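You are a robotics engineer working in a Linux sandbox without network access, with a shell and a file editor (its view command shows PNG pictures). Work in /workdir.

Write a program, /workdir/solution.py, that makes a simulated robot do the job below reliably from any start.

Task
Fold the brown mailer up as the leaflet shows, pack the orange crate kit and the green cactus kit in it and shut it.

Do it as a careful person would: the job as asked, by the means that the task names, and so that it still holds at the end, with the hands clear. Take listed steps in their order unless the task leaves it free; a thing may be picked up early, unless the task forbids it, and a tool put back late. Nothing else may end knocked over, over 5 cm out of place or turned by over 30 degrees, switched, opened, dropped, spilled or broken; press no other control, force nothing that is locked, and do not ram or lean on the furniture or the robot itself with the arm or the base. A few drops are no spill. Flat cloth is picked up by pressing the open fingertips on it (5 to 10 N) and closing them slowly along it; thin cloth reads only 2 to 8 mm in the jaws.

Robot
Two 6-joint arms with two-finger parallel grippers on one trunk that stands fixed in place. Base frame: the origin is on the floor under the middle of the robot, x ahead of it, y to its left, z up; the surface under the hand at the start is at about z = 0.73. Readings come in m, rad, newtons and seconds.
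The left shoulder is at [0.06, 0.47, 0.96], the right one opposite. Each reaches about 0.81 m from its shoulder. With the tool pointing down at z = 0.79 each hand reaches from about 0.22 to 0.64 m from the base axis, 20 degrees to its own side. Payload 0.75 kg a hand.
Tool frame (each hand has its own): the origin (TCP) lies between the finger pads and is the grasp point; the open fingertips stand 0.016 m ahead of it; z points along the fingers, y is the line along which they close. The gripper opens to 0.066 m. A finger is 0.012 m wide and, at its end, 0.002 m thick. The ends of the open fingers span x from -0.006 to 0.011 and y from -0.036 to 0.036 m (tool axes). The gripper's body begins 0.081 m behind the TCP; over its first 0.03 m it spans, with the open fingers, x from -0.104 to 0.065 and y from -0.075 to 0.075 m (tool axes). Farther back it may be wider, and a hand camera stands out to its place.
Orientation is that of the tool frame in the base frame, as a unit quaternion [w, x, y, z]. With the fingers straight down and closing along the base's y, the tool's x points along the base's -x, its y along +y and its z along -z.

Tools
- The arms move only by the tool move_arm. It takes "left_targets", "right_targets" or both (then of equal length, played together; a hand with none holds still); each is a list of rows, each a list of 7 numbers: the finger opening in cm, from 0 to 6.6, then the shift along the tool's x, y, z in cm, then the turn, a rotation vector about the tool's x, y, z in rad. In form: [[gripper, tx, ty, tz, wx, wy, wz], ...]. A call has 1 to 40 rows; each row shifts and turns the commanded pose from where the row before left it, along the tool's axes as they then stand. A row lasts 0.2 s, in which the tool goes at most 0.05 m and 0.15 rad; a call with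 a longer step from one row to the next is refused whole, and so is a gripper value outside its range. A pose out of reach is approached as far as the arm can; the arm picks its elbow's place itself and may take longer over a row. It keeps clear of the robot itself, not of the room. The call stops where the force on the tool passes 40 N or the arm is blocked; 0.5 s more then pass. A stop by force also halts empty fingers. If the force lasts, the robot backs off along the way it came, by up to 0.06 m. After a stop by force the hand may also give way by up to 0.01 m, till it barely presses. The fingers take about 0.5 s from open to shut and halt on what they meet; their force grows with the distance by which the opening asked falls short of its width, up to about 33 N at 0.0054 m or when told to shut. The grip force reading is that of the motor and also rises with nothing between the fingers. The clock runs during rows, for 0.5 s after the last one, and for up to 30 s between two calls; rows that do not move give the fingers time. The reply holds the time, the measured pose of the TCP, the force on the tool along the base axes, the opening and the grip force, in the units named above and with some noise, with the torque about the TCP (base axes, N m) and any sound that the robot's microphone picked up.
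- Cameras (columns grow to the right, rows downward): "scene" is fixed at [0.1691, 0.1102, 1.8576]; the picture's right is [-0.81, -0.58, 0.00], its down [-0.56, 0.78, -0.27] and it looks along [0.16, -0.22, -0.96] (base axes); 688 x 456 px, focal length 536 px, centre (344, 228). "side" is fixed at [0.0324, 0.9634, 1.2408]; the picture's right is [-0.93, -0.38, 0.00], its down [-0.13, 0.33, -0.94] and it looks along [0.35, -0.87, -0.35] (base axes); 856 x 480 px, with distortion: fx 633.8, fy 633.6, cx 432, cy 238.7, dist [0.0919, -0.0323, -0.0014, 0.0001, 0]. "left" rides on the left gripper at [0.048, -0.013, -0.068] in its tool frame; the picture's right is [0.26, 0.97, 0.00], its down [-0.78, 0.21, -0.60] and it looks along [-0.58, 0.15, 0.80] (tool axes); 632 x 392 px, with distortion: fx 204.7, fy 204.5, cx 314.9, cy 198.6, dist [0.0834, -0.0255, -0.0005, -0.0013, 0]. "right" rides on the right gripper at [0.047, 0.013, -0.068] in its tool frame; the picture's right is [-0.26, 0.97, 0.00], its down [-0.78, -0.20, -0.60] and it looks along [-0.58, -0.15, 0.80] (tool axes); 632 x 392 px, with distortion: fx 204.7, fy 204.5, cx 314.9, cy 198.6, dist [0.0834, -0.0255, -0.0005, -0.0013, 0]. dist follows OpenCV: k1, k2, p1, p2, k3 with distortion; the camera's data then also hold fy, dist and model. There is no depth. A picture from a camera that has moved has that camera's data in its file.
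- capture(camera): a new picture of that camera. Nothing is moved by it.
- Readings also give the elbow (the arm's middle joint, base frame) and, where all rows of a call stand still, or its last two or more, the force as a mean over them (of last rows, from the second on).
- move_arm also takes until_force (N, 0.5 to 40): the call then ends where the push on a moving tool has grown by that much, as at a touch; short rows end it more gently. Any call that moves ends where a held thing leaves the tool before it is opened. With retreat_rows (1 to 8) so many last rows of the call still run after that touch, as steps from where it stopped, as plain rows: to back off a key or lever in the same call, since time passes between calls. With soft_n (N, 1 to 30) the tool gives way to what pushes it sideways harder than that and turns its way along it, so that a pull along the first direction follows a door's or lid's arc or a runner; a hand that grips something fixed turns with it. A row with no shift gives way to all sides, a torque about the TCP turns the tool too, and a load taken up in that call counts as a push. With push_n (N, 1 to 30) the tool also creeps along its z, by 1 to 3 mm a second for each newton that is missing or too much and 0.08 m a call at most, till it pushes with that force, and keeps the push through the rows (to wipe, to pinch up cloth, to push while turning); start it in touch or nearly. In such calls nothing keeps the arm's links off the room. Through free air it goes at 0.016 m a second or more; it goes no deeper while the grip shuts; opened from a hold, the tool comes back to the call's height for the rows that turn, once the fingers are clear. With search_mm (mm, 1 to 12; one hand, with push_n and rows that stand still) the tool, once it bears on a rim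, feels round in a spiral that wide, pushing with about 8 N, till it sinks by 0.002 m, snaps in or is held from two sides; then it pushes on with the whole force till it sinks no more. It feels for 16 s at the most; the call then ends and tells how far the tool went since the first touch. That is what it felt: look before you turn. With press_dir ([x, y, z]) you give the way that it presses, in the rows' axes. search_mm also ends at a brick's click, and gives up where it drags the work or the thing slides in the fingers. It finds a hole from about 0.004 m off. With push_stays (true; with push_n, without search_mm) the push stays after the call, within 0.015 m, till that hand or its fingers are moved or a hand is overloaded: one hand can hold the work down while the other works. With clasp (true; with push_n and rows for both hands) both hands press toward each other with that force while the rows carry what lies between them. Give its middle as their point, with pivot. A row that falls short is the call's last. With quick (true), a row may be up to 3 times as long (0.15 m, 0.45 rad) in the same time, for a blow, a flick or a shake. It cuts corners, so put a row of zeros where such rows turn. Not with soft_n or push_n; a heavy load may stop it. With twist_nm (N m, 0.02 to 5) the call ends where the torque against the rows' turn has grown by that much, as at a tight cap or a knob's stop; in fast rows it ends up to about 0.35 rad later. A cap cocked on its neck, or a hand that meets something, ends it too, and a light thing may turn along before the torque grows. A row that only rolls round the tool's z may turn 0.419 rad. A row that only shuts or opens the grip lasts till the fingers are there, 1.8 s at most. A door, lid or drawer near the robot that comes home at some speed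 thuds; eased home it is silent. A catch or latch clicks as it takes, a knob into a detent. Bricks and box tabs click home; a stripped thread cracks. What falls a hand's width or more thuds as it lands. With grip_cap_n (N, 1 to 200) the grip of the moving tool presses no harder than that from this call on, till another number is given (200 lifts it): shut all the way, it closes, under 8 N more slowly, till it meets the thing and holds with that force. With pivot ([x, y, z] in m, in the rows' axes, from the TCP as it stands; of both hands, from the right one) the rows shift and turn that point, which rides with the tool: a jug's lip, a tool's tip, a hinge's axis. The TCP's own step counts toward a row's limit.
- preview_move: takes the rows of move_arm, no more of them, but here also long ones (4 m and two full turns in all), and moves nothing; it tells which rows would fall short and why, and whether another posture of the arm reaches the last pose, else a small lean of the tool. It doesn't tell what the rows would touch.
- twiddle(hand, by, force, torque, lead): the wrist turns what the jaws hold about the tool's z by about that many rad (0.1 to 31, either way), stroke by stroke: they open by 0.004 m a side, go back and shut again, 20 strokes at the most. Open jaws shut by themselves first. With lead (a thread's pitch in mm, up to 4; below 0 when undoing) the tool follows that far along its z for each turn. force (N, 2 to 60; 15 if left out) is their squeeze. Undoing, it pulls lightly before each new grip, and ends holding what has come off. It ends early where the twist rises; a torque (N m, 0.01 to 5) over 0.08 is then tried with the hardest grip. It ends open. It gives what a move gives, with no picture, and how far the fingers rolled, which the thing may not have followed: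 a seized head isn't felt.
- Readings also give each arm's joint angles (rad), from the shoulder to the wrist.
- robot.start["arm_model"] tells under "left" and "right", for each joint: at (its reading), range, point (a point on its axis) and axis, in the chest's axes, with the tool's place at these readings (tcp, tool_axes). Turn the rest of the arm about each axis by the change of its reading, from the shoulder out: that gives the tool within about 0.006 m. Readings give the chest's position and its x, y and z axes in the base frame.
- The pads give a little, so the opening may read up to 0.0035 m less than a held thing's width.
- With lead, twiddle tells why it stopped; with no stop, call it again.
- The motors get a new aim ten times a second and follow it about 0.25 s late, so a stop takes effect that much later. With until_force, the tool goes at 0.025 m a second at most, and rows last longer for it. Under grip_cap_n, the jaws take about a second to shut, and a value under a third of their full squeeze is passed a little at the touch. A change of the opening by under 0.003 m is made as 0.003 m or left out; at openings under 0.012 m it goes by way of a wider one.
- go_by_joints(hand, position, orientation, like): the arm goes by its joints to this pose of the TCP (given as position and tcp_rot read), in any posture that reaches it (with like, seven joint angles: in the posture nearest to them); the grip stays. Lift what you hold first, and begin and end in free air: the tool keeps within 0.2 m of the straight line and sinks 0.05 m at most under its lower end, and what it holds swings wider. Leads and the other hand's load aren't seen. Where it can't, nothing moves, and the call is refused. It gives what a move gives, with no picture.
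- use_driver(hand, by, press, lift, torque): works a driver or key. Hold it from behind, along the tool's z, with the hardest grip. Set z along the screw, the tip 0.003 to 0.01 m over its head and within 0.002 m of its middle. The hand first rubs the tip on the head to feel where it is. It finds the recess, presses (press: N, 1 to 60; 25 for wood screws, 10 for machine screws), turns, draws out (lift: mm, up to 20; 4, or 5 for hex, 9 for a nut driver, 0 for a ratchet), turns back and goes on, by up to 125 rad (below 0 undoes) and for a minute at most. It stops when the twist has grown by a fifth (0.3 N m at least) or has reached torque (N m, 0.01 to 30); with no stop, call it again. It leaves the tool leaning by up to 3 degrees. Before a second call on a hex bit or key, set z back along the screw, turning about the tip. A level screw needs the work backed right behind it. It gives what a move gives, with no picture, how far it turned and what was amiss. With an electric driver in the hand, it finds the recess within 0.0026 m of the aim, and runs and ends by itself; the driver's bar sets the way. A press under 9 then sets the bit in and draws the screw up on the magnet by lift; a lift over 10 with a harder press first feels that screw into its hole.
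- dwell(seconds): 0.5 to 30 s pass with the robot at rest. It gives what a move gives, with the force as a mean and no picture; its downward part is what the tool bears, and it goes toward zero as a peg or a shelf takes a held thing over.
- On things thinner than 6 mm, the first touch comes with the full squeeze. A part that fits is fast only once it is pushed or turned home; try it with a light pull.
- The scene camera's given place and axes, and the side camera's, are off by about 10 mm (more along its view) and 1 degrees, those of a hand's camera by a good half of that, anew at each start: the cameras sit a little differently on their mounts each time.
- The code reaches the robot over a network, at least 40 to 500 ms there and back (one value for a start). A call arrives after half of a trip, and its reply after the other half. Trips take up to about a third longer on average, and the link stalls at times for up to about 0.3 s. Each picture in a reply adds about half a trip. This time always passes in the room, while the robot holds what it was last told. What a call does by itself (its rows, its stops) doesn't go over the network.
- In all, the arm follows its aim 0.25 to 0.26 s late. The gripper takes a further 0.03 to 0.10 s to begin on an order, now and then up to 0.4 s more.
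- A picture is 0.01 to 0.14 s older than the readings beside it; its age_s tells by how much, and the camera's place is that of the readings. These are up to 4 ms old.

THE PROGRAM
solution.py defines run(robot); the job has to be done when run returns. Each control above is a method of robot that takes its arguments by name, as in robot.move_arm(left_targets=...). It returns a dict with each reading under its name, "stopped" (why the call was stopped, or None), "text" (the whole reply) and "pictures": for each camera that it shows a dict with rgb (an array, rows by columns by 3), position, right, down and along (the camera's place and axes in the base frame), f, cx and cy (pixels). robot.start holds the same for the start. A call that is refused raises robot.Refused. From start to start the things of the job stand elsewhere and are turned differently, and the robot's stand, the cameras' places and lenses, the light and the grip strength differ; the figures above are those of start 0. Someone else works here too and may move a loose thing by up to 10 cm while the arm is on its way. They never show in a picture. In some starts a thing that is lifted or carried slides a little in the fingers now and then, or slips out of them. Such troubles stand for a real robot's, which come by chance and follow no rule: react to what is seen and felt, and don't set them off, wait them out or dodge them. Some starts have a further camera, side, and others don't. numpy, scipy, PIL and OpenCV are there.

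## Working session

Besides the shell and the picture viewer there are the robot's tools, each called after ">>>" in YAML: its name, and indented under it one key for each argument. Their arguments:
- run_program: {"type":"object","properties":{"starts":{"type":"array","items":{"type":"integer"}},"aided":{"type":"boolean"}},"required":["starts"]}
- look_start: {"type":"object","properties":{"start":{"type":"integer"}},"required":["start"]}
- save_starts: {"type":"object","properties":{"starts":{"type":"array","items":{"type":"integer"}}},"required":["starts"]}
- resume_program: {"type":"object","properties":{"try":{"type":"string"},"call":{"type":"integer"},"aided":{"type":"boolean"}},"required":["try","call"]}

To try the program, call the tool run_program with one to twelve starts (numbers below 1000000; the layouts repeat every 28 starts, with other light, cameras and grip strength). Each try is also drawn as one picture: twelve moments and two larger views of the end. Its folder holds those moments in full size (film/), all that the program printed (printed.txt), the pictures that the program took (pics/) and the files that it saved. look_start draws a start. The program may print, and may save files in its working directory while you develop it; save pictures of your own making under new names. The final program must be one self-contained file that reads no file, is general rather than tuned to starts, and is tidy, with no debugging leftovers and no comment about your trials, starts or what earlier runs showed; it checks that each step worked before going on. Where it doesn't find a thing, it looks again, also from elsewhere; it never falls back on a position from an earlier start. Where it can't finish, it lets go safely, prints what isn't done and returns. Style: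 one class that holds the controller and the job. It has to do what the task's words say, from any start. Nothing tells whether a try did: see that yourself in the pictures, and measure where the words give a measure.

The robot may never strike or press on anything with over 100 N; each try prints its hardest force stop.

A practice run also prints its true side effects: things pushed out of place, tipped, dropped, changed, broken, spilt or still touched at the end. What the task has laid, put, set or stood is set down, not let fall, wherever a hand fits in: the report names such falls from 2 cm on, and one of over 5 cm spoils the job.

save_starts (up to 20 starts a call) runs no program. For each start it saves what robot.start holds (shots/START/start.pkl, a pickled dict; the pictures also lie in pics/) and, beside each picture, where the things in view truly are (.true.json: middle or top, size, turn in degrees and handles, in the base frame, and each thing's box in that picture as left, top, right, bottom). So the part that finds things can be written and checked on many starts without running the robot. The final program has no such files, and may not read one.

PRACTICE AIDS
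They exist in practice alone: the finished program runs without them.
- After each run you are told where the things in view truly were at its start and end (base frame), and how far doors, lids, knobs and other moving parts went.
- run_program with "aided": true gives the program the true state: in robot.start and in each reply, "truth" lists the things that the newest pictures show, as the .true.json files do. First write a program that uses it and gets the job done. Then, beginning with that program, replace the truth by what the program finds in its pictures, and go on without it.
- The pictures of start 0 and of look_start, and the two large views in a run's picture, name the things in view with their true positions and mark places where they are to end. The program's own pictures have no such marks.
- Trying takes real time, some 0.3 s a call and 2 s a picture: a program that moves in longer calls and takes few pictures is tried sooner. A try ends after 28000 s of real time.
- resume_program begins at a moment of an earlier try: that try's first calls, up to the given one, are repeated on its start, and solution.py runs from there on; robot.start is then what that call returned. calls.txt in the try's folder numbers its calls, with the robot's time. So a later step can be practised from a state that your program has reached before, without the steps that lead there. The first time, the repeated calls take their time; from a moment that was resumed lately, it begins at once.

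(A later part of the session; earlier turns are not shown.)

```bash
cd /workdir; ls; wc -l src/*.py; cat src/a_base.py src/b_mailer.py src/l_init.py src/m_motion.py
```

```text
dev
pics
runs
shots
solution.py
src
src_110
start0
tmp
   159 src/a_base.py
   102 src/b_mailer.py
   129 src/c_vision.py
   214 src/d_edges.py
    62 src/e_labels.py
    17 src/l_init.py
   147 src/m_motion.py
    93 src/n_seeing.py
    73 src/n_tracking.py
   206 src/o_hands.py
   119 src/p_blank.py
   154 src/q_kits.py
   188 src/r_walls.py
   241 src/s_sides.py
   100 src/v_lid.py
    65 src/x_job.py
  2069 total
import re
from itertools import product

import cv2
import numpy as np
from scipy.spatial.transform import Rotation

inv = np.linalg.inv
norm = np.linalg.norm
rad = np.radians

HANDS = ("left", "right")
SIDE = {"left": -1, "right": 1}      # which end of the mailer a hand works at
OTHER = {"left": "right", "right": "left"}
TABLE = 0.73

# The arm: link lengths, and how its soft joints give and stick.
UPPER_ARM, FOREARM, HAND, UPPER_ARM_BEND = 0.3058, 0.3, 0.1998, 0.1974
FINGERTIP = np.array([0.003, 0.0, 0.0163])                      # from the TCP
GIVE = 1 / np.array([43.0, 265.0, 227.0, 78.0, 37.0, 10.4])     # rad per N m
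STICK = np.array([5.5, 11.0, 9.0, 0.0, 4.0, 0.0]) / 1000        # rad
OPEN = 0.066
LOWEST_ELBOW = 1.2 + UPPER_ARM_BEND                             # from upright, near the end of joint 2
PLATE = np.array([0.18, np.inf, 0.835])                         # the robot's own plate: up to this x and z
# The gripper's rail and the cameras on it, as blocks in the fingertips' frame (mm): two corners of each.
BODY = [((-23, -75, -131), (17, 75, -97)), ((-110, -22, -166), (-62, 22, -100)), ((34, -25, -104), (60, 25, -80))]


def rot(vector):
    return cv2.Rodrigues(np.array(vector, float))[0]


def rotvec(matrix):
    return Rotation.from_matrix(matrix).as_rotvec()


def turn(axis, degrees):
    """Rotation about x, y or z (axis 0, 1 or 2)."""
    return rot(np.eye(3)[axis] * rad(degrees))


def facing(azimuth, slope, roll):
    """A tool that points toward an azimuth and down by a slope. At roll 0 its camera is underneath."""
    return turn(2, azimuth) @ turn(1, 90 + slope) @ turn(2, roll)


def pose(position=(0, 0, 0), rotation=np.eye(3)):
    result = np.eye(4)
    result[:3, :3], result[:3, 3] = rotation, position
    return result


def nudge(six):
    return pose(six[:3], rot(six[3:]))


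def apply(frame, points):
    return np.asarray(points) @ frame[:3, :3].T + frame[:3, 3]


def shifted(frame, by):
    return pose(frame[:3, 3] + by, frame[:3, :3])


def between(a, b, share):
    swing = rotvec(a[:3, :3].T @ b[:3, :3])
    return pose(a[:3, 3] + share * (b - a)[:3, 3], a[:3, :3] @ rot(share * swing))


def apart(a, b):
    """Distance and angle between two poses."""
    return norm((b - a)[:3, 3]), norm(rotvec(a[:3, :3].T @ b[:3, :3]))


def unit(vector):
    return np.asarray(vector, float) / norm(vector)


def mm(*values):
    return np.array(values, float) / 1000


def ray(degrees):
    return np.array([np.cos(rad(degrees)), np.sin(rad(degrees))])


def raised(frame, height):
    return shifted(frame, mm(0, 0, height))


def expect(condition, trouble):
    if not condition:
        raise RuntimeError(trouble)


def wrap(angle):
    return (angle + np.pi) % (2 * np.pi) - np.pi


def block(ends, gap=0.0, count=4):
    """A grid of points that fills a block of the gripper."""
    return np.stack(np.meshgrid(*np.linspace(*ends, count).T), -1).reshape(-1, 3) / 1000 + [0, gap / 2, 0]


def plate_room(frame):
    """How far the gripper stays from the robot's plate, its nearest point, and the way out from there."""
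    points = apply(frame, np.vstack([block(part, count=6) for part in BODY]))
    nearest = points[(points - PLATE).max(1).argmin()]
    return (nearest - PLATE).max(), nearest, np.eye(3)[(nearest - PLATE).argmax()]


def arm_room(frame, shoulder):
    """How much farther out the wrist could go, where it is, and the way back in."""
    wrist = apply(frame, -FINGERTIP - [0, 0, HAND])
    out = (wrist - shoulder) * [1, 1, 0]
    elbow = shoulder + UPPER_ARM * (np.sin(LOWEST_ELBOW) * unit(out) + [0, 0, np.cos(LOWEST_ELBOW)])
    return FOREARM - norm(elbow - wrist) if norm(out) > 0.45 else FOREARM, wrist, unit(elbow - wrist)


def leaned(frame, shoulder):
    """A pose, leaned about the fingertips as little as will keep the wrist in reach and the gripper off the plate."""
    for _ in range(6):
        room, point, way = min(plate_room(frame), arm_room(frame, shoulder), key=lambda limit: limit[0])
        if room > 0.003:
            break
        axis = np.cross(point - frame[:3, 3], way)
        frame = pose(frame[:3, 3], rot(unit(axis) * min((0.0035 - room) / norm(axis), 0.05)) @ frame[:3, :3])
    return frame


def forward(q):
    """Pose of the fingertips' middle, from the shoulder, and its position Jacobian."""
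    waist = rot([0, 0, q[0]])
    elbow = waist @ rot([0, q[1] + UPPER_ARM_BEND, 0]) @ [0, 0, UPPER_ARM]
    fore = waist @ rot([0, q[1] + q[2], 0])
    wrist = elbow + fore[:, 2] * FOREARM
    rolled = fore @ rot([0, 0, q[3]])
    tool = rolled @ rot([0, q[4], 0]) @ rot([0, 0, q[5]])
    tip = wrist + tool @ (FINGERTIP + [0, 0, HAND])
    axes = [waist[:, 2], waist[:, 1], waist[:, 1], fore[:, 2], rolled[:, 1], tool[:, 2]]
    levers = tip - np.array([np.zeros(3), np.zeros(3), elbow, wrist, wrist, wrist])
    return pose(tip, tool), np.cross(axes, levers).T


def inverse(tip, near=None):
    """Joint angles that give this fingertip pose: the wrist bent forward, or as near to `near` as can be."""
    tool = tip[:3, :3]
    wrist = tip[:3, 3] - tool @ (FINGERTIP + [0, 0, HAND])
    cosine = (wrist @ wrist - UPPER_ARM ** 2 - FOREARM ** 2) / (2 * UPPER_ARM * FOREARM)
    bend = np.arccos(np.clip(cosine, -1, 1))
    lean = np.arctan2(norm(wrist[:2]), wrist[2]) - np.arctan2(
        FOREARM * np.sin(bend), UPPER_ARM + FOREARM * np.cos(bend))
    waist = np.arctan2(wrist[1], wrist[0])
    m = (rot([0, 0, waist]) @ rot([0, lean + bend, 0])).T @ tool
    angles = np.array([np.arctan2(m[1, 2], m[0, 2]), np.arccos(np.clip(m[2, 2], -1, 1)),
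                       np.arctan2(m[2, 1], -m[2, 0])])
    flipped = wrap(angles * [1, -1, 1] + [np.pi, 0, np.pi])
    best = angles if near is None else min(angles, flipped, key=lambda a: np.abs(a - near[3:]).sum())
    return np.r_[waist, lean - UPPER_ARM_BEND, bend + UPPER_ARM_BEND, best]
# The mailer's own frame lies under the middle of its floor: x to the right, y to the lid.
# A panel: the panel it hangs on, a point and the axis of its crease, its outline in the flat blank (mm).
def mirrored(half):
    return half + [(-x, y) for x, y in half[::-1]]


def make_panels():
    panels = {
        "floor": (None, (0, 0), (0, 0), mirrored([(88, -56.5), (88, 56.5)])),
        "front": ("floor", (0, -56.5), (-1, 0),
                  mirrored([(3, -109.5), (8, -112), (11, -120), (85, -120), (85, -56.5)])),
        "back": ("floor", (0, 56.5), (1, 0), mirrored([(85, 56.5), (85, 119.5)])),
        "lid": ("back", (0, 119.5), (1, 0), mirrored([(76.5, 119.5), (76.5, 229.5)])),
        "tuck": ("lid", (0, 229.5), (1, 0),
                 mirrored([(73, 229.5), (73, 264), (71, 274), (66, 280), (60, 284), (51, 286)])),
    }
    ear = [(85, 59.5), (134, 59.5), (138, 64), (138, 101), (113, 115), (85, 117)]
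    wing = [(76.5, 122), (90, 124), (100, 130), (112, 142), (122, 154), (132, 169), (132, 203), (76.5, 222)]
    for hand, side in SIDE.items():
        for name, parent, outline in (
                ("outer", "floor", [(88, -57), (151, -57), (151, 57), (88, 57)]),
                ("top", hand + " outer", [(151, -53.5), (158, -53.5), (158, 53.5), (151, 53.5)]),
                ("inner", hand + " top", [(158, -53.5), (220, -50.5), (220, 50.5), (158, 53.5)]),
                ("front ear", "front", [(x, -y) for x, y in ear]),
                ("back ear", "back", ear),
                ("wing", "lid", wing)):
            panels[f"{hand} {name}"] = (parent, (side * outline[0][0], 0), (0, -side),
                                        [(side * x, y) for x, y in outline])
    return panels


PANELS = make_panels()
CARD = 0.003
LATCHED = {"outer": 90, "top": 80, "inner": 99, "front ear": 89.5, "back ear": 89.5}     # a finished side
SIDE_FLAP = ("outer", "top", "inner")
UNSURE = (0.004, rad(2.5))           # how far the mailer may have crept between two looks
HINGE = np.array([56.5, 64.5])       # y and z of the lid's hinge in the finished box


def own(hand, name):
    """A panel's full name: of a pair, the one on this hand's side."""
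    return name if name in PANELS else f"{hand} {name}"


def panel_frames(fold):
    """For each panel, the map from the flat blank to where the crease angles (degrees) put it."""
    frames = {}
    for name, (parent, point, axis, _) in PANELS.items():
        crease = mm(*point, 1.5)
        swing = pose(crease, rot(np.r_[axis, 0] * rad(fold.get(name, 0)))) @ pose(-crease)
        frames[name] = frames[parent] @ swing if parent else np.eye(4)
    return frames


def folded(name, point, fold):
    """Where a point of a panel (mm, in the flat blank) goes with these crease angles."""
    return apply(panel_frames(fold)[name], np.divide(point, 1000)) * 1000


def corners(name, height=CARD):
    outline = np.array(PANELS[name][3]) / 1000
    return np.c_[outline, np.full(len(outline), height)]


# The flat blank as it looks from above, on a grid.
CELL = 0.0015
GRID = np.dstack(np.meshgrid(np.arange(-170, 171) * CELL, np.arange(-100, 214) * CELL, CARD))


def painted(outlines):
    """Share of each grid cell that these outlines (mm) cover."""
    fine = 4
    image = np.zeros((GRID.shape[0] * fine, GRID.shape[1] * fine), np.uint8)
    for outline in outlines:
        cells = (np.array(outline) / 1000 - GRID[0, 0, :2]) / CELL
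        cv2.fillPoly(image, [np.round((cells * fine + (fine - 1) / 2) * 16).astype(np.int32)], 255, shift=4)
    return cv2.resize(image, GRID.shape[1::-1], interpolation=cv2.INTER_AREA).astype(np.float32) / 255


def blur(image, sigma):
    return cv2.GaussianBlur(image, (0, 0), sigma)


def make_template():
    """Pinkness and brightness of the blank: card is pinker than wood, creases and slots are dark."""
    def bar(x0, x1, y0, y1):
        return [(x0, y0), (x1, y0), (x1, y1), (x0, y1)]

    creases = [bar(-half, half, y - 2, y + 2) for half, y in ((88, -56.5), (88, 56.5), (77, 119.5), (73, 229.5))]
    slots, slits = [], []
    for s in (-1, 1):
        creases += [bar(s * x - 2, s * x + 2, y0, y1) for x, y0, y1 in (
            (88, -57, 57), (151, -55, 55), (158, -54, 54), (85, 59, 118), (85, -118, -59), (76.5, 122, 222))]
        for t in (-1, 1):
            slots.append(bar(s * 78.7, s * 83.3, t * 18, t * 42))
            slits.append(bar(s * 86, s * 135, t * 57.3, t * 59.2))
    card = painted([panel[3] for panel in PANELS.values()] + slits)
    crease = blur(painted(creases), 1)
    return card + 0.5 * crease, -0.12 * crease - 0.5 * painted(slots + slits)


TEMPLATE = make_template()
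class Init:
    def __init__(self, robot):
        self.robot = robot
        self.heard = ""
        self.state = np.zeros(len(SPREAD))
        self.spread = np.diag(SPREAD ** 2)
        self.unsure = UNSURE
        self.fold = dict.fromkeys(PANELS, 0.0)      # each panel's angle on its crease
        self.last_seen = dict(self.fold)
        self.flat = {own(hand, name) for hand in HANDS for name in SIDE_FLAP}       # the side flaps not yet lifted
        self.touched = set()                        # the creases that the present step works on
        self.latched = set()                        # the sides whose tabs have clicked home
        self.on_rim = set()                         # the hand that steadies the box by a side wall
        self.kits = {}                              # where the kits were last seen
        self.held = None                            # the hand that holds a kit, the kit, and the grasp
        self.tried = set()                          # the kits that were taken to the box
        self.setup_arms()
class Motion:
    def setup_arms(self):
        self.readings = self.robot.start
        model = self.readings["arm_model"]
        self.shoulder = {h: pose(np.add(self.readings["chest position"], model[h]["point"][1])) for h in HANDS}
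        self.joints = {}
        self.trail = {h: np.array([STICK, -STICK]) for h in HANDS}    # behind the aim, either way
        self.way = {h: np.zeros(6) for h in HANDS}
        self.note(self.readings)
        self.aim = {h: self.read_tcp(h) for h in HANDS}
        self.goal = {h: (self.tip(h), OPEN, np.zeros(3)) for h in HANDS}
        self.planned = dict(self.joints)

    def note(self, reply):
        self.readings = reply
        for h in HANDS:
            read = np.delete(reply[h + "_joint angles"], 2) * [SIDE[h], 1, 1, SIDE[h], 1, SIDE[h]]
            self.joints[h] = inverse(inv(self.shoulder[h]) @ self.read_tcp(h) @ pose(FINGERTIP), read)

    def read_tcp(self, hand):
        w, x, y, z = self.readings[hand + "_tcp_rot"]
        return pose(self.readings[hand + "_position"], Rotation.from_quat([x, y, z, w]).as_matrix())

    def tip(self, hand, joints=None, state=None):
        """Where the fingertips' middle truly is."""
        offset, stand, _ = (self.state if state is None else state)[PART[hand]].reshape(3, 6)
        return self.shoulder[hand] @ nudge(stand) @ forward((self.joints[hand] if joints is None else joints) + offset)[0]

    def sampled(self, hand, keys, speed, spin):
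        """The way through the key frames (pose, opening, force), cut into rows."""
        rows, last = [], self.goal[hand]
        for key in keys:
            key = key if isinstance(key, tuple) else (key,)
            frame = key[0]
            gap = key[1] if len(key) > 1 and key[1] is not None else last[1]
            force = np.array(key[2], float) if len(key) > 2 else np.zeros(3)
            distance, angle = apart(last[0], frame)
            count = int(np.ceil(max(distance / speed / 0.2, angle / spin / 0.2, norm(force - last[2]) / 8, 0.5)))
            for share in np.arange(1, count + 1) / count:
                rows.append((between(last[0], frame, share), last[1] + share * (gap - last[1]),
                             last[2] + share * (force - last[2])))
            last = (frame, gap, force)
        return rows

    def aims(self, hand, rows):
        """What to command so that the soft, sticking joints follow these rows."""
        shoulder, q, way = self.shoulder[hand], self.planned[hand], self.way[hand]
        offset, stand, _ = self.state[PART[hand]].reshape(3, 6)
        for frame, gap, force in rows:
            wanted = inverse(inv(shoulder @ nudge(stand)) @ frame, q + offset) - offset
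            load = GIVE * (forward(wanted)[1].T @ force)
            way = np.clip(way + wrap(wanted - q) / 0.002, -1, 1)
            q = wanted
            up, down = self.trail[hand]
            trail = (up + down) / 2 + way * (up - down) / 2
            aim = leaned(shoulder @ forward(q + load + trail)[0], shoulder[:3, 3])
            yield aim @ pose(-FINGERTIP), gap, q, way

    def move(self, speed=0.2, spin=0.65, rest=0, free=False, grip=None, **paths):
        """Plays the hands' paths together; a path that is not played in full is an error."""
        rows = {h: self.sampled(h, p if isinstance(p, list) else [p], speed, spin) for h, p in paths.items()}
        count = max(map(len, rows.values())) + rest
        plans = {h: list(self.aims(h, r + r[-1:] * (count - len(r)))) for h, r in rows.items()}
        still = {h: (self.aim[h], self.goal[h][1]) for h in HANDS}
        for h in plans:
            self.goal[h], self.planned[h], self.way[h] = rows[h][-1], *plans[h][-1][2:]
        whole = self.play([still | {h: plans[h][i][:2] for h in plans} for i in range(count)], list(plans), grip)
        if not whole:
            for h in HANDS if self.readings["stopped"] else plans:
                self.aim[h], self.planned[h] = self.read_tcp(h), self.joints[h]
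                self.goal[h] = (self.tip(h), self.goal[h][1], np.zeros(3))
            raise RuntimeError(self.readings["stopped"] or "a pose is out of reach")
        for h in plans if free else ():
            _, _, q, way = plans[h][-1]
            error = np.clip(wrap(q - self.joints[h]), -0.01, 0.01) * (STICK > 0)
            self.trail[h] += 0.35 * error * np.array([way > 0.9, way < -0.9])

    def play(self, stations, hands, grip):
        """Commands these poses and openings in turn.

        Card that slides out from between the jaws is no reason to give up, nor is a single force stop:
        much of the force that is read is the joints' own friction. Nor is a row that falls a little short.
        """
        options, excuses = {} if grip is None else {"grip_cap_n": grip}, "left the tool|force on the tool"
        while stations:
            table, leads_to = {h: [] for h in hands}, []
            for i, station in enumerate(stations):
                sizes = [apart(self.aim[h], station[h][0]) for h in hands]
                parts = int(np.ceil(max(max(d / 0.049, a / 0.148, 0.5) for d, a in sizes)))
                if len(leads_to) + parts > 40:
                    break
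                leads_to += [i] * parts
                for h in hands:
                    start, (end, gap) = self.aim[h], station[h]
                    for share in np.arange(1, parts + 1) / parts:
                        here = between(start, end, share)
                        step = inv(self.aim[h]) @ here
                        table[h].append([min(max(gap * 100, 0), 6.6), *step[:3, 3] * 100, *rotvec(step[:3, :3])])
                        self.aim[h] = here
            reply = self.robot.move_arm(**{h + "_targets": t for h, t in table.items()}, **options)
            self.note(reply)
            self.heard += reply["text"]
            stop = re.search(rf"row (\d+).*({excuses})", reply["stopped"] or "")
            if stop:
                self.aim = {h: self.read_tcp(h) for h in HANDS}
                stations, hands, options = stations[leads_to[min(int(stop[1]), len(leads_to)) - 1]:], HANDS, {}
                excuses = "left the tool" if "force" in stop[2] else excuses
                continue
            short = [h for h in hands if f"{h} hand out of reach" in reply["text"]]
            misses = [float(miss) for miss in re.findall(r"short by (\d+\.\d+) m", reply["text"])]
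            if reply["stopped"] or not all([self.resync(h) for h in short]) or sum(misses) > 0.02:
                return False
            stations = stations[leads_to[-1] + 1:]
        return True

    def grip(self, hand, gap, cap=200):
        """Works the jaws alone and waits for them. Returns their opening."""
        self.goal[hand] = (self.goal[hand][0], gap, self.goal[hand][2])
        self.play([{h: (self.aim[h], self.goal[h][1]) for h in HANDS}] * 2, [hand], cap)
        return self.readings[hand + "_finger_gap"]

    def resync(self, hand):
        """Has the robot take up a hand's pose anew, so that what it commands is again what is reckoned with here."""
        try:
            self.note(self.robot.go_by_joints(hand=hand, position=list(self.readings[hand + "_position"]),
                                              orientation=list(self.readings[hand + "_tcp_rot"]),
                                              like=list(self.readings[hand + "_joint angles"])))
        except self.robot.Refused:
            return False
        self.aim[hand] = self.read_tcp(hand)
        return True

    def lag(self, hand):
        return apart(self.tip(hand), self.goal[hand][0])[0]

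    def at_ease(self, hand, frame, bend=0.35):
        """Whether the arm takes this pose well within its limits, with the gripper off the robot's plate."""
        q = inverse(inv(self.shoulder[hand]) @ frame)
        return (q[1] < 1.11 and 0.58 < q[2] < 2.85 and bend < q[4] < 2.0 and max(abs(q[3]), abs(q[5])) < 2.8
                and plate_room(frame)[0] > 0.01)

    def reaching(self, hand, point, roll, steepest):
        """The steepest pose, pointing away from the shoulder, that takes the fingertips to a point; or None."""
        x, y, _ = point - self.shoulder[hand][:3, 3]
        frames = (pose(point, facing(np.degrees(np.arctan2(y, x)), slope, roll * SIDE[hand]))
                  for slope in range(steepest, 44, -2))
        return next((frame for frame in frames if self.at_ease(hand, frame, 0.2)), None)
```

```bash
cd /workdir; cat src/o_hands.py src/p_blank.py
```

```text
WORK = pose([0.338, -0.045, TABLE], turn(2, -90))      # where the blank is folded: its lid away from the robot


class Hands:
    def spot(self, hand, point, azimuth=180, slope=90, roll=90, frame=None):
        """A fingertip pose in the mailer's frame (mm, degrees), given for the right hand, mirrored for the left."""
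        mirror = np.diag([SIDE[hand], 1, 1])
        tool = mirror @ facing(azimuth, slope, roll) @ np.diag([1, SIDE[hand], 1])
        return (self.mailer() if frame is None else frame) @ pose(mirror @ mm(*point), tool)

    def toward(self, hand, vector):
        """A direction in the mailer's frame, given for the right hand, in base axes."""
        return self.mailer()[:3, :3] @ np.multiply(vector, [SIDE[hand], 1, 1])

    def beside(self, hand, frame, *by):
        return shifted(frame, self.toward(hand, mm(*by)))

    def angle(self, hand, name):
        return self.fold[own(hand, name)]

    def on(self, hand, name, point, change):
        """Where a point of a panel (mm, in the flat blank) goes if some creases change; all as for the right hand."""
        mirror = np.array([SIDE[hand], 1, 1])
        fold = self.fold | {own(hand, key): angle for key, angle in change.items()}
        return folded(own(hand, name), point * mirror, fold) * mirror

    def nip(self, hand, name, point, heading, change=(), up=1, back=0, lift=0):
        """A pose with the pads on a panel's faces and the fingers pointing along a heading in its plane."""
        mirror = np.diag([SIDE[hand], 1, 1])
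        along, across = np.r_[ray(heading), 0], np.array([0, 0, up])
        tool = mirror @ np.c_[np.cross(across, along), across, along] @ np.diag([1, SIDE[hand], 1])
        fold = self.fold | {own(hand, key): angle for key, angle in dict(change).items()}
        place = mirror @ (mm(*point, 1.5 + lift) - along * back / 1000)
        return self.mailer() @ panel_frames(fold)[own(hand, name)] @ pose(place, tool)

    def route(self, hand, frames):
        """These poses, with more between them so that the wrist's joints turn evenly and it never passes straight."""
        back = inv(self.shoulder[hand])
        last = self.goal[hand][0]
        q = inverse(back @ last, self.planned[hand])
        for frame in frames:
            end = inverse(back @ frame)
            count = int(np.abs(end - q)[3:].max() / 0.4) + 1
            for share in np.arange(1, count) / count:
                here, joints = back @ between(last, frame, share), q + share * (end - q)
                for _ in range(6):
                    here[:3, :3] = between(here, forward(joints)[0], 0.6)[:3, :3]
                    joints[:3] = inverse(here)[:3]
                yield self.shoulder[hand] @ pose(here[:3, 3], forward(joints)[0][:3, :3])
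            yield frame
            last, q = frame, end

    def fly(self, gap=None, rest=0, **goals):
        """A move through free air."""
        paths = {h: [(frame, gap) for frame in self.route(h, g if isinstance(g, list) else [g])]
                 for h, g in goals.items()}
        self.move(speed=0.24, spin=0.72, rest=rest, free=True, **paths)

    def stand_by(self, *hands):
        """Takes hands to where they are clear of the mailer and see it."""
        distance, angle = apart(self.mailer(), WORK)
        frame = self.mailer() if distance < 0.09 and angle < 0.35 else WORK
        self.fly(gap=0.04, **{h: self.spot(h, (190, -10, 160), 180, 72, 60, frame) for h in hands})
        for hand in hands:
            if self.lag(hand) > 0.007:
                self.probe("resync")
                self.resync(hand)
                self.move(**{hand: self.goal[hand]})
                self.probe("resynced")

    def hold(self, hand, point, *tool, gap=0, force=16):
        """Presses the fingertips on the card that lies flat, after a last look from above."""
        self.fly(gap=gap, **{hand: raised(self.spot(hand, (*point, 3), *tool), 30)})
        self.look()
        frame = self.spot(hand, (*point, 3), *tool)
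        self.move(speed=0.06, **{hand: [frame, (frame, gap, [0, 0, -force])]})

    def lift(self, *hands, by=60):
        """Takes the force off, then rises."""
        self.move(speed=0.15, **{h: [self.goal[h][0], raised(self.goal[h][0], by)] for h in hands})

    def slide(self, hand, by):
        """Slides what the hand presses on, with a lighter touch and making up for what friction holds back.

        Returns how far the fingertips went.
        """
        frame, gap, force = self.goal[hand]
        start, end, pull = self.tip(hand), shifted(frame, by), 12 * (0.3 * unit(by) - [0, 0, 1])
        self.move(speed=0.1, **{hand: [(frame, gap, pull), (end, gap, pull)]})
        for _ in range(2):
            short = (by - (self.tip(hand) - start)[:3, 3]) * [1, 1, 0]
            if norm(short) > 0.003:
                end = shifted(end, np.clip(short, -0.012, 0.012))
                self.move(speed=0.05, **{hand: (end, gap, pull)})
        went = (self.tip(hand) - start)[:2, 3]
        self.move(**{hand: (shifted(frame, np.r_[went, 0]), gap, force)})
        return went

    def drag(self, hand, place, within=0.012):
        """Slides the mailer, under the hand that holds it, to a place that it is too far from."""
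        way = place - self.state[PART["mailer"]][:2]
        if norm(way) > within:
            self.state[PART["mailer"]][:2] += self.slide(hand, np.r_[way, 0])
            self.doubt(0.004 + 0.05 * norm(way), 2 + 20 * norm(way))
            self.look()

    def square(self, hand):
        """Turns the mailer square about the other hand's fingertips, by the side flap that still lies flat."""
        holder = OTHER[hand]
        if apart(self.mailer(), WORK)[1] < rad(3.5) or own(hand, "inner") not in self.flat:
            return
        self.hold(hand, (175, 0), 180, 80, 90, force=12)
        frame, gap, force = self.goal[holder]
        self.move(**{holder: (frame, gap, force / 2)})
        swing, pivot = rot([0, 0, rad(-90) - self.state[PART["mailer"]][2]]), self.tip(holder)[:3, 3]
        lever = self.tip(hand)[:3, 3] - pivot
        self.slide(hand, swing @ lever - lever)
        self.move(**{holder: (frame, gap, force)})
        self.lift(hand, by=90)
        self.state[PART["mailer"]] = *(pivot + swing @ (self.mailer()[:3, 3] - pivot))[:2], rad(-90)
        self.doubt(0.005, 4)
        self.look()

    def pinch(self, hand):
        """Shuts the jaws. Returns whether there is one layer of card between them."""
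        return 0.0008 < self.grip(hand, 0) < 0.004

    def swinger(self, hand, name, place, roll, slope=79):
        """Makes key frames that put the outer pad's tip under a panel, at a radius and angle about its crease."""
        _, point, axis, _ = PANELS[own("right", name)]
        out = np.array([-axis[1], axis[0], 0])
        crease = np.r_[point + place * np.abs(axis), 0]
        azimuth = np.degrees(np.arctan2(-out[1], -out[0]))

        def key(radius, angle, height=0.0, push=0.0, gap=OPEN, down=0.0):
            root, tip = self.on(hand, name, crease + np.outer([0, radius], out), {name: angle})
            frame = self.spot(hand, tip + [0, 0, height], azimuth, slope, roll)
            across = frame[:3, 1] * np.sign(frame[2, 1])
            return shifted(frame, across * gap / 2), gap, self.toward(hand, push * unit(root - tip) - [0, 0, down])
        return key

    def pry(self, hand, key, reach, degrees, squeeze):
        """Lifts a flat panel by its edge: the pad stands on the table, presses on the edge and swings up with it."""
        self.fly(gap=OPEN, **{hand: key(reach + 7, 0, 25)[0]})
        self.look()
        self.move(speed=0.04, **{hand: [key(reach + 7, 0), key(reach + 7, 0, down=9)]})
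        frame, gap, force = self.goal[OTHER[hand]]

        def braced(*keys):
            return {hand: list(keys), OTHER[hand]: [(frame, gap, force - 0.8 * k[2] * [1, 1, 0]) for k in keys]}

        self.move(**braced(*[key(reach, 0, push=share * squeeze, down=down)
                             for share, down in ((0.25, 6), (0.5, 4), (0.75, 3), (1, 2), (1, 1))]))
        self.probe("squeezed")
        swing = [key(reach, angle, 0, 8) for angle in np.linspace(10, degrees, int(degrees / 6))]
        self.move(**braced(key(reach, 2, 0, squeeze), key(reach, 5, 0, 9), *swing))
        degrees += min(np.degrees(self.lag(hand) / reach * 1000), 20)
        self.move(**braced(key(reach, degrees, 0, 8), key(reach, degrees), key(reach + 10, degrees, 4),
                           key(reach + 20, degrees, 8)))

    def crease(self, hand, name, point, heading, up, top, rest, upright=0):
        """Takes a flap of the lid by its faces, bends it to `top` and follows it as it springs back to `rest`.

        Meanwhile the back wall may be drawn upright by some degrees.
        """
        def at(angle, back=0, drawn=0):
            return self.nip(hand, name, point, heading, {name: angle, "back": self.fold["back"] + drawn}, up, back)

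        self.fly(gap=0.04, **{hand: at(self.angle(hand, name), 60)})
        self.look(own(hand, name))
        start = self.angle(hand, name)
        self.move(speed=0.12, **{hand: [at(start, 50), at(start)]})
        expect(self.pinch(hand), f"the jaws missed the {name}")
        there, back = np.linspace([start, 0, 0], [top, 0, upright], 9), np.linspace([top, 0, upright], [rest, 0, 0], 5)
        self.move(speed=0.08, **{hand: [at(*key) for key in (*there, *back)]})
        self.fold[own(hand, name)] = rest
        self.grip(hand, 0.03)
        self.move(speed=0.15, **{hand: at(rest, 60)})

    def try_move(self, **paths):
        """A move that need not get all the way. Returns whether it did."""
        try:
            self.move(**paths)
        except RuntimeError as error:
            self.probe(f"cut short: {error}")
            return False
        return True

    def withdraw(self):
        """Lets go of everything and backs both hands out, along their fingers, to above the mailer."""
        self.on_rim.clear()
        if self.held:
            self.put_away()
        self.try_move(**{h: self.tip(h) for h in HANDS})
        gaps = {h: min(max(self.goal[h][1], self.readings[h + "_finger_gap"] + 0.008), OPEN) for h in HANDS}
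        self.try_move(rest=2, **{h: (self.goal[h][0], gaps[h]) for h in HANDS})
        for hand in sorted(HANDS, key=lambda h: -self.tip(h)[2, 3]):
            frame = self.goal[hand][0]
            here = apply(inv(self.mailer()), frame[:3, 3])
            if abs(here[0]) < 0.17 or here[2] < 0.1:
                back = np.clip((0.11 - here[2]) / max(-frame[2, 2], 0.1), 0.05, 0.11)
                frame = frame @ pose([0, 0, -back])
                frame = shifted(frame, [0, 0, max(TABLE + 0.11 - frame[2, 3], 0)])
                self.try_move(speed=0.1, **{hand: frame})
            self.try_move(**{hand: shifted(frame, [0, -SIDE[hand] * 0.06, 0.02])})
        self.stand_by(*HANDS)
VIEWS = [((120, 0, 170), 180, 90, 45), ((150, 40, 60), 180, 90, 0), ((130, 90, 70), 180, 85, -55),
         ((110, 30, 75), 205, 58, 50), ((140, 30, 60), 180, 85, 130), ((120, 30, 85), 95, 62, 40)]


# Where the hands wait so that the table shows from above.
ASIDE = [(400, -30, 200), (520, -90, 220), (190, -30, 260)]


def centred(yaw):
    """The flat blank, turned to this yaw, between the robot and the leaflet; while askew, farther from the mat."""
    outline = np.vstack([corners(name) for name in PANELS]) @ rot([0, 0, yaw]).T
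    middle = [0.421, WORK[1, 3] - 0.035 * min(abs(wrap(yaw - rad(-90))) / rad(25), 1), TABLE]
    return pose(middle - (outline.min(0) + outline.max(0)) * [0.5, 0.5, 0], rot([0, 0, yaw]))


class Blank:
    def step_aside(self, *hands, place=ASIDE[0]):
        self.fly(gap=OPEN, rest=1, **{h: self.spot(h, place, 180, 85, 0, WORK) for h in hands})

    def find_mailer(self):
        """Searches the whole table for the flat blank."""
        for place in ASIDE:
            self.step_aside(*HANDS, place=place)
            for camera in ("scene", *HANDS):
                picture = self.capture(camera)
                self.state[PART["mailer"]] = self.find_blank(picture, True)
                self.doubt(0.03, 5)
                if self.measure_flat(picture) > ALIKE:
                    return True
        return False

    def viewpoints(self, hand):
        """The poses for calibrating a hand, as far over toward the blank as it gets with ease."""
        way = np.clip(apply(self.mailer(), mm(0, 55, 0)) - apply(WORK, mm(0, 55, 0)), mm(-20, -220, 0), mm(40, 40, 0))
        frames = [[shifted(self.spot(hand, *view, WORK), share * way) for view in VIEWS] for share in np.linspace(1, 0, 9)]
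        return next((some for some in frames if all(self.at_ease(hand, frame) for frame in some)), frames[-1])

    def calibrate(self):
        """Learns how the arms and cameras differ from their readings, from views of the flat blank."""
        pictures = [self.capture("scene")]
        for left, right in zip(*map(self.viewpoints, HANDS)):
            self.fly(gap=OPEN, rest=2, left=left, right=right)
            pictures += [self.capture(h) for h in HANDS]
        for hand in HANDS:
            self.measure_fingers([p for p in pictures if p["camera"] == hand])
        matched = []
        pictures.sort(key=lambda p: ("scene", "right", "left").index(p["camera"]))
        for again in (False, True):
            for picture in [p for p in pictures if "used" not in p]:
                guess = self.find_blank(picture, False) if again or picture["camera"] not in matched else None
                likeness = self.measure_flat(picture, guess)
                self.note_down(f"{picture['camera'][0]}{likeness:.2f}")
                if likeness > ALIKE:
                    picture["used"] = True
                    matched.append(picture["camera"])
        self.probe("calibrated")
        return min(map(matched.count, HANDS)) >= 3

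    def in_place(self):
        distance, angle = apart(self.mailer(), WORK)
        return distance < 0.015 and angle < rad(4)

    def place_blank(self):
        """Slides the flat blank to the middle with one hand, then turns it square under both."""
        for _ in range(12):
            if self.in_place():
                return True
            yaw, hub = self.state[PART["mailer"]][2], apply(self.mailer(), mm(0, 55, 3))
            if apart(self.mailer(), centred(yaw))[0] > 0.04:
                hand = min(HANDS, key=lambda h: norm(hub - self.shoulder[h][:3, 3]))
                plans = [({hand: hub}, 0, share) for share in (1, 0.7, 0.4)]
            else:
                swing = np.clip(wrap(rad(-90) - yaw), -rad(50), rad(50))
                plans = [({h: hub + np.r_[mm(-30, 20) - SIDE[h] * 0.072 * ray(90 - np.degrees(share * swing) / 2), 0]
                           for h in HANDS}, swing, share) for share in (1, 0.7, 0.4)]
            expect(any(self.press_blank(*plan) for plan in plans), "the blank is out of reach")
        return self.in_place()

    def press_blank(self, points, swing, share):
        """Presses on the flat blank at these points and takes it a share of the way to the middle, turning it.

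        Returns whether the hands reach that far.
        """
        def tracks():
            return {h: [self.reaching(h, apply(place @ inv(start), point), 90, 90 if len(points) == 1 else 80)
                        for place in [self.mailer()] + places] for h, point in points.items()}

        def in_reach():
            return all(frame is not None for track in tracks().values() for frame in track)

        start, yaw, down = self.mailer(), self.state[PART["mailer"]][2], np.array([0, 0, -10.0])
        places = [between(start, centred(yaw + part * swing), part) for part in share * np.arange(1, 5) / 4]
        if not in_reach():
            return False
        self.fly(gap=0, **{h: [raised(tracks()[h][0], height) for height in (90, 45)] if h in points
                           else self.spot(h, (260, 20, 150), 180, 75, 60, WORK) for h in HANDS})
        self.look()
        if in_reach() and self.try_move(speed=0.06, **{h: [t[0], (t[0], 0, down)] for h, t in tracks().items()}):
            paths = {}
            for hand, track in tracks().items():
                track = [shifted(frame, [0, 0, (self.tip(hand) - track[0])[2, 3]]) for frame in track]
                pulls = [down + 5 * (b - a)[:3, 3] / (norm((b - a)[:3, 3]) + 0.0005) for a, b in zip(track, track[1:])]
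                paths[hand] = [(frame, 0, pull) for frame, pull in zip(track, pulls[:1] + pulls)]
            if self.try_move(**self.in_step(paths)):
                self.state[PART["mailer"]] = *places[-1][:2, 3], yaw + share * swing
        self.lift(*points, by=70)
        self.doubt(0.015, 9)
        self.look()
        return True

    @staticmethod
    def in_step(paths):
        """Cuts equally long lists of key frames into rows so that the hands pass their keys together."""
        rows = {h: [path[0]] for h, path in paths.items()}
        for i in range(1, len(next(iter(paths.values())))):
            count = int(max(apart(path[i - 1][0], path[i][0])[0] for path in paths.values()) / 0.016) + 1
            for hand, path in paths.items():
                rows[hand] += [(between(path[i - 1][0], path[i][0], (n + 1) / count), *path[i][1:]) for n in range(count)]
        return rows
```

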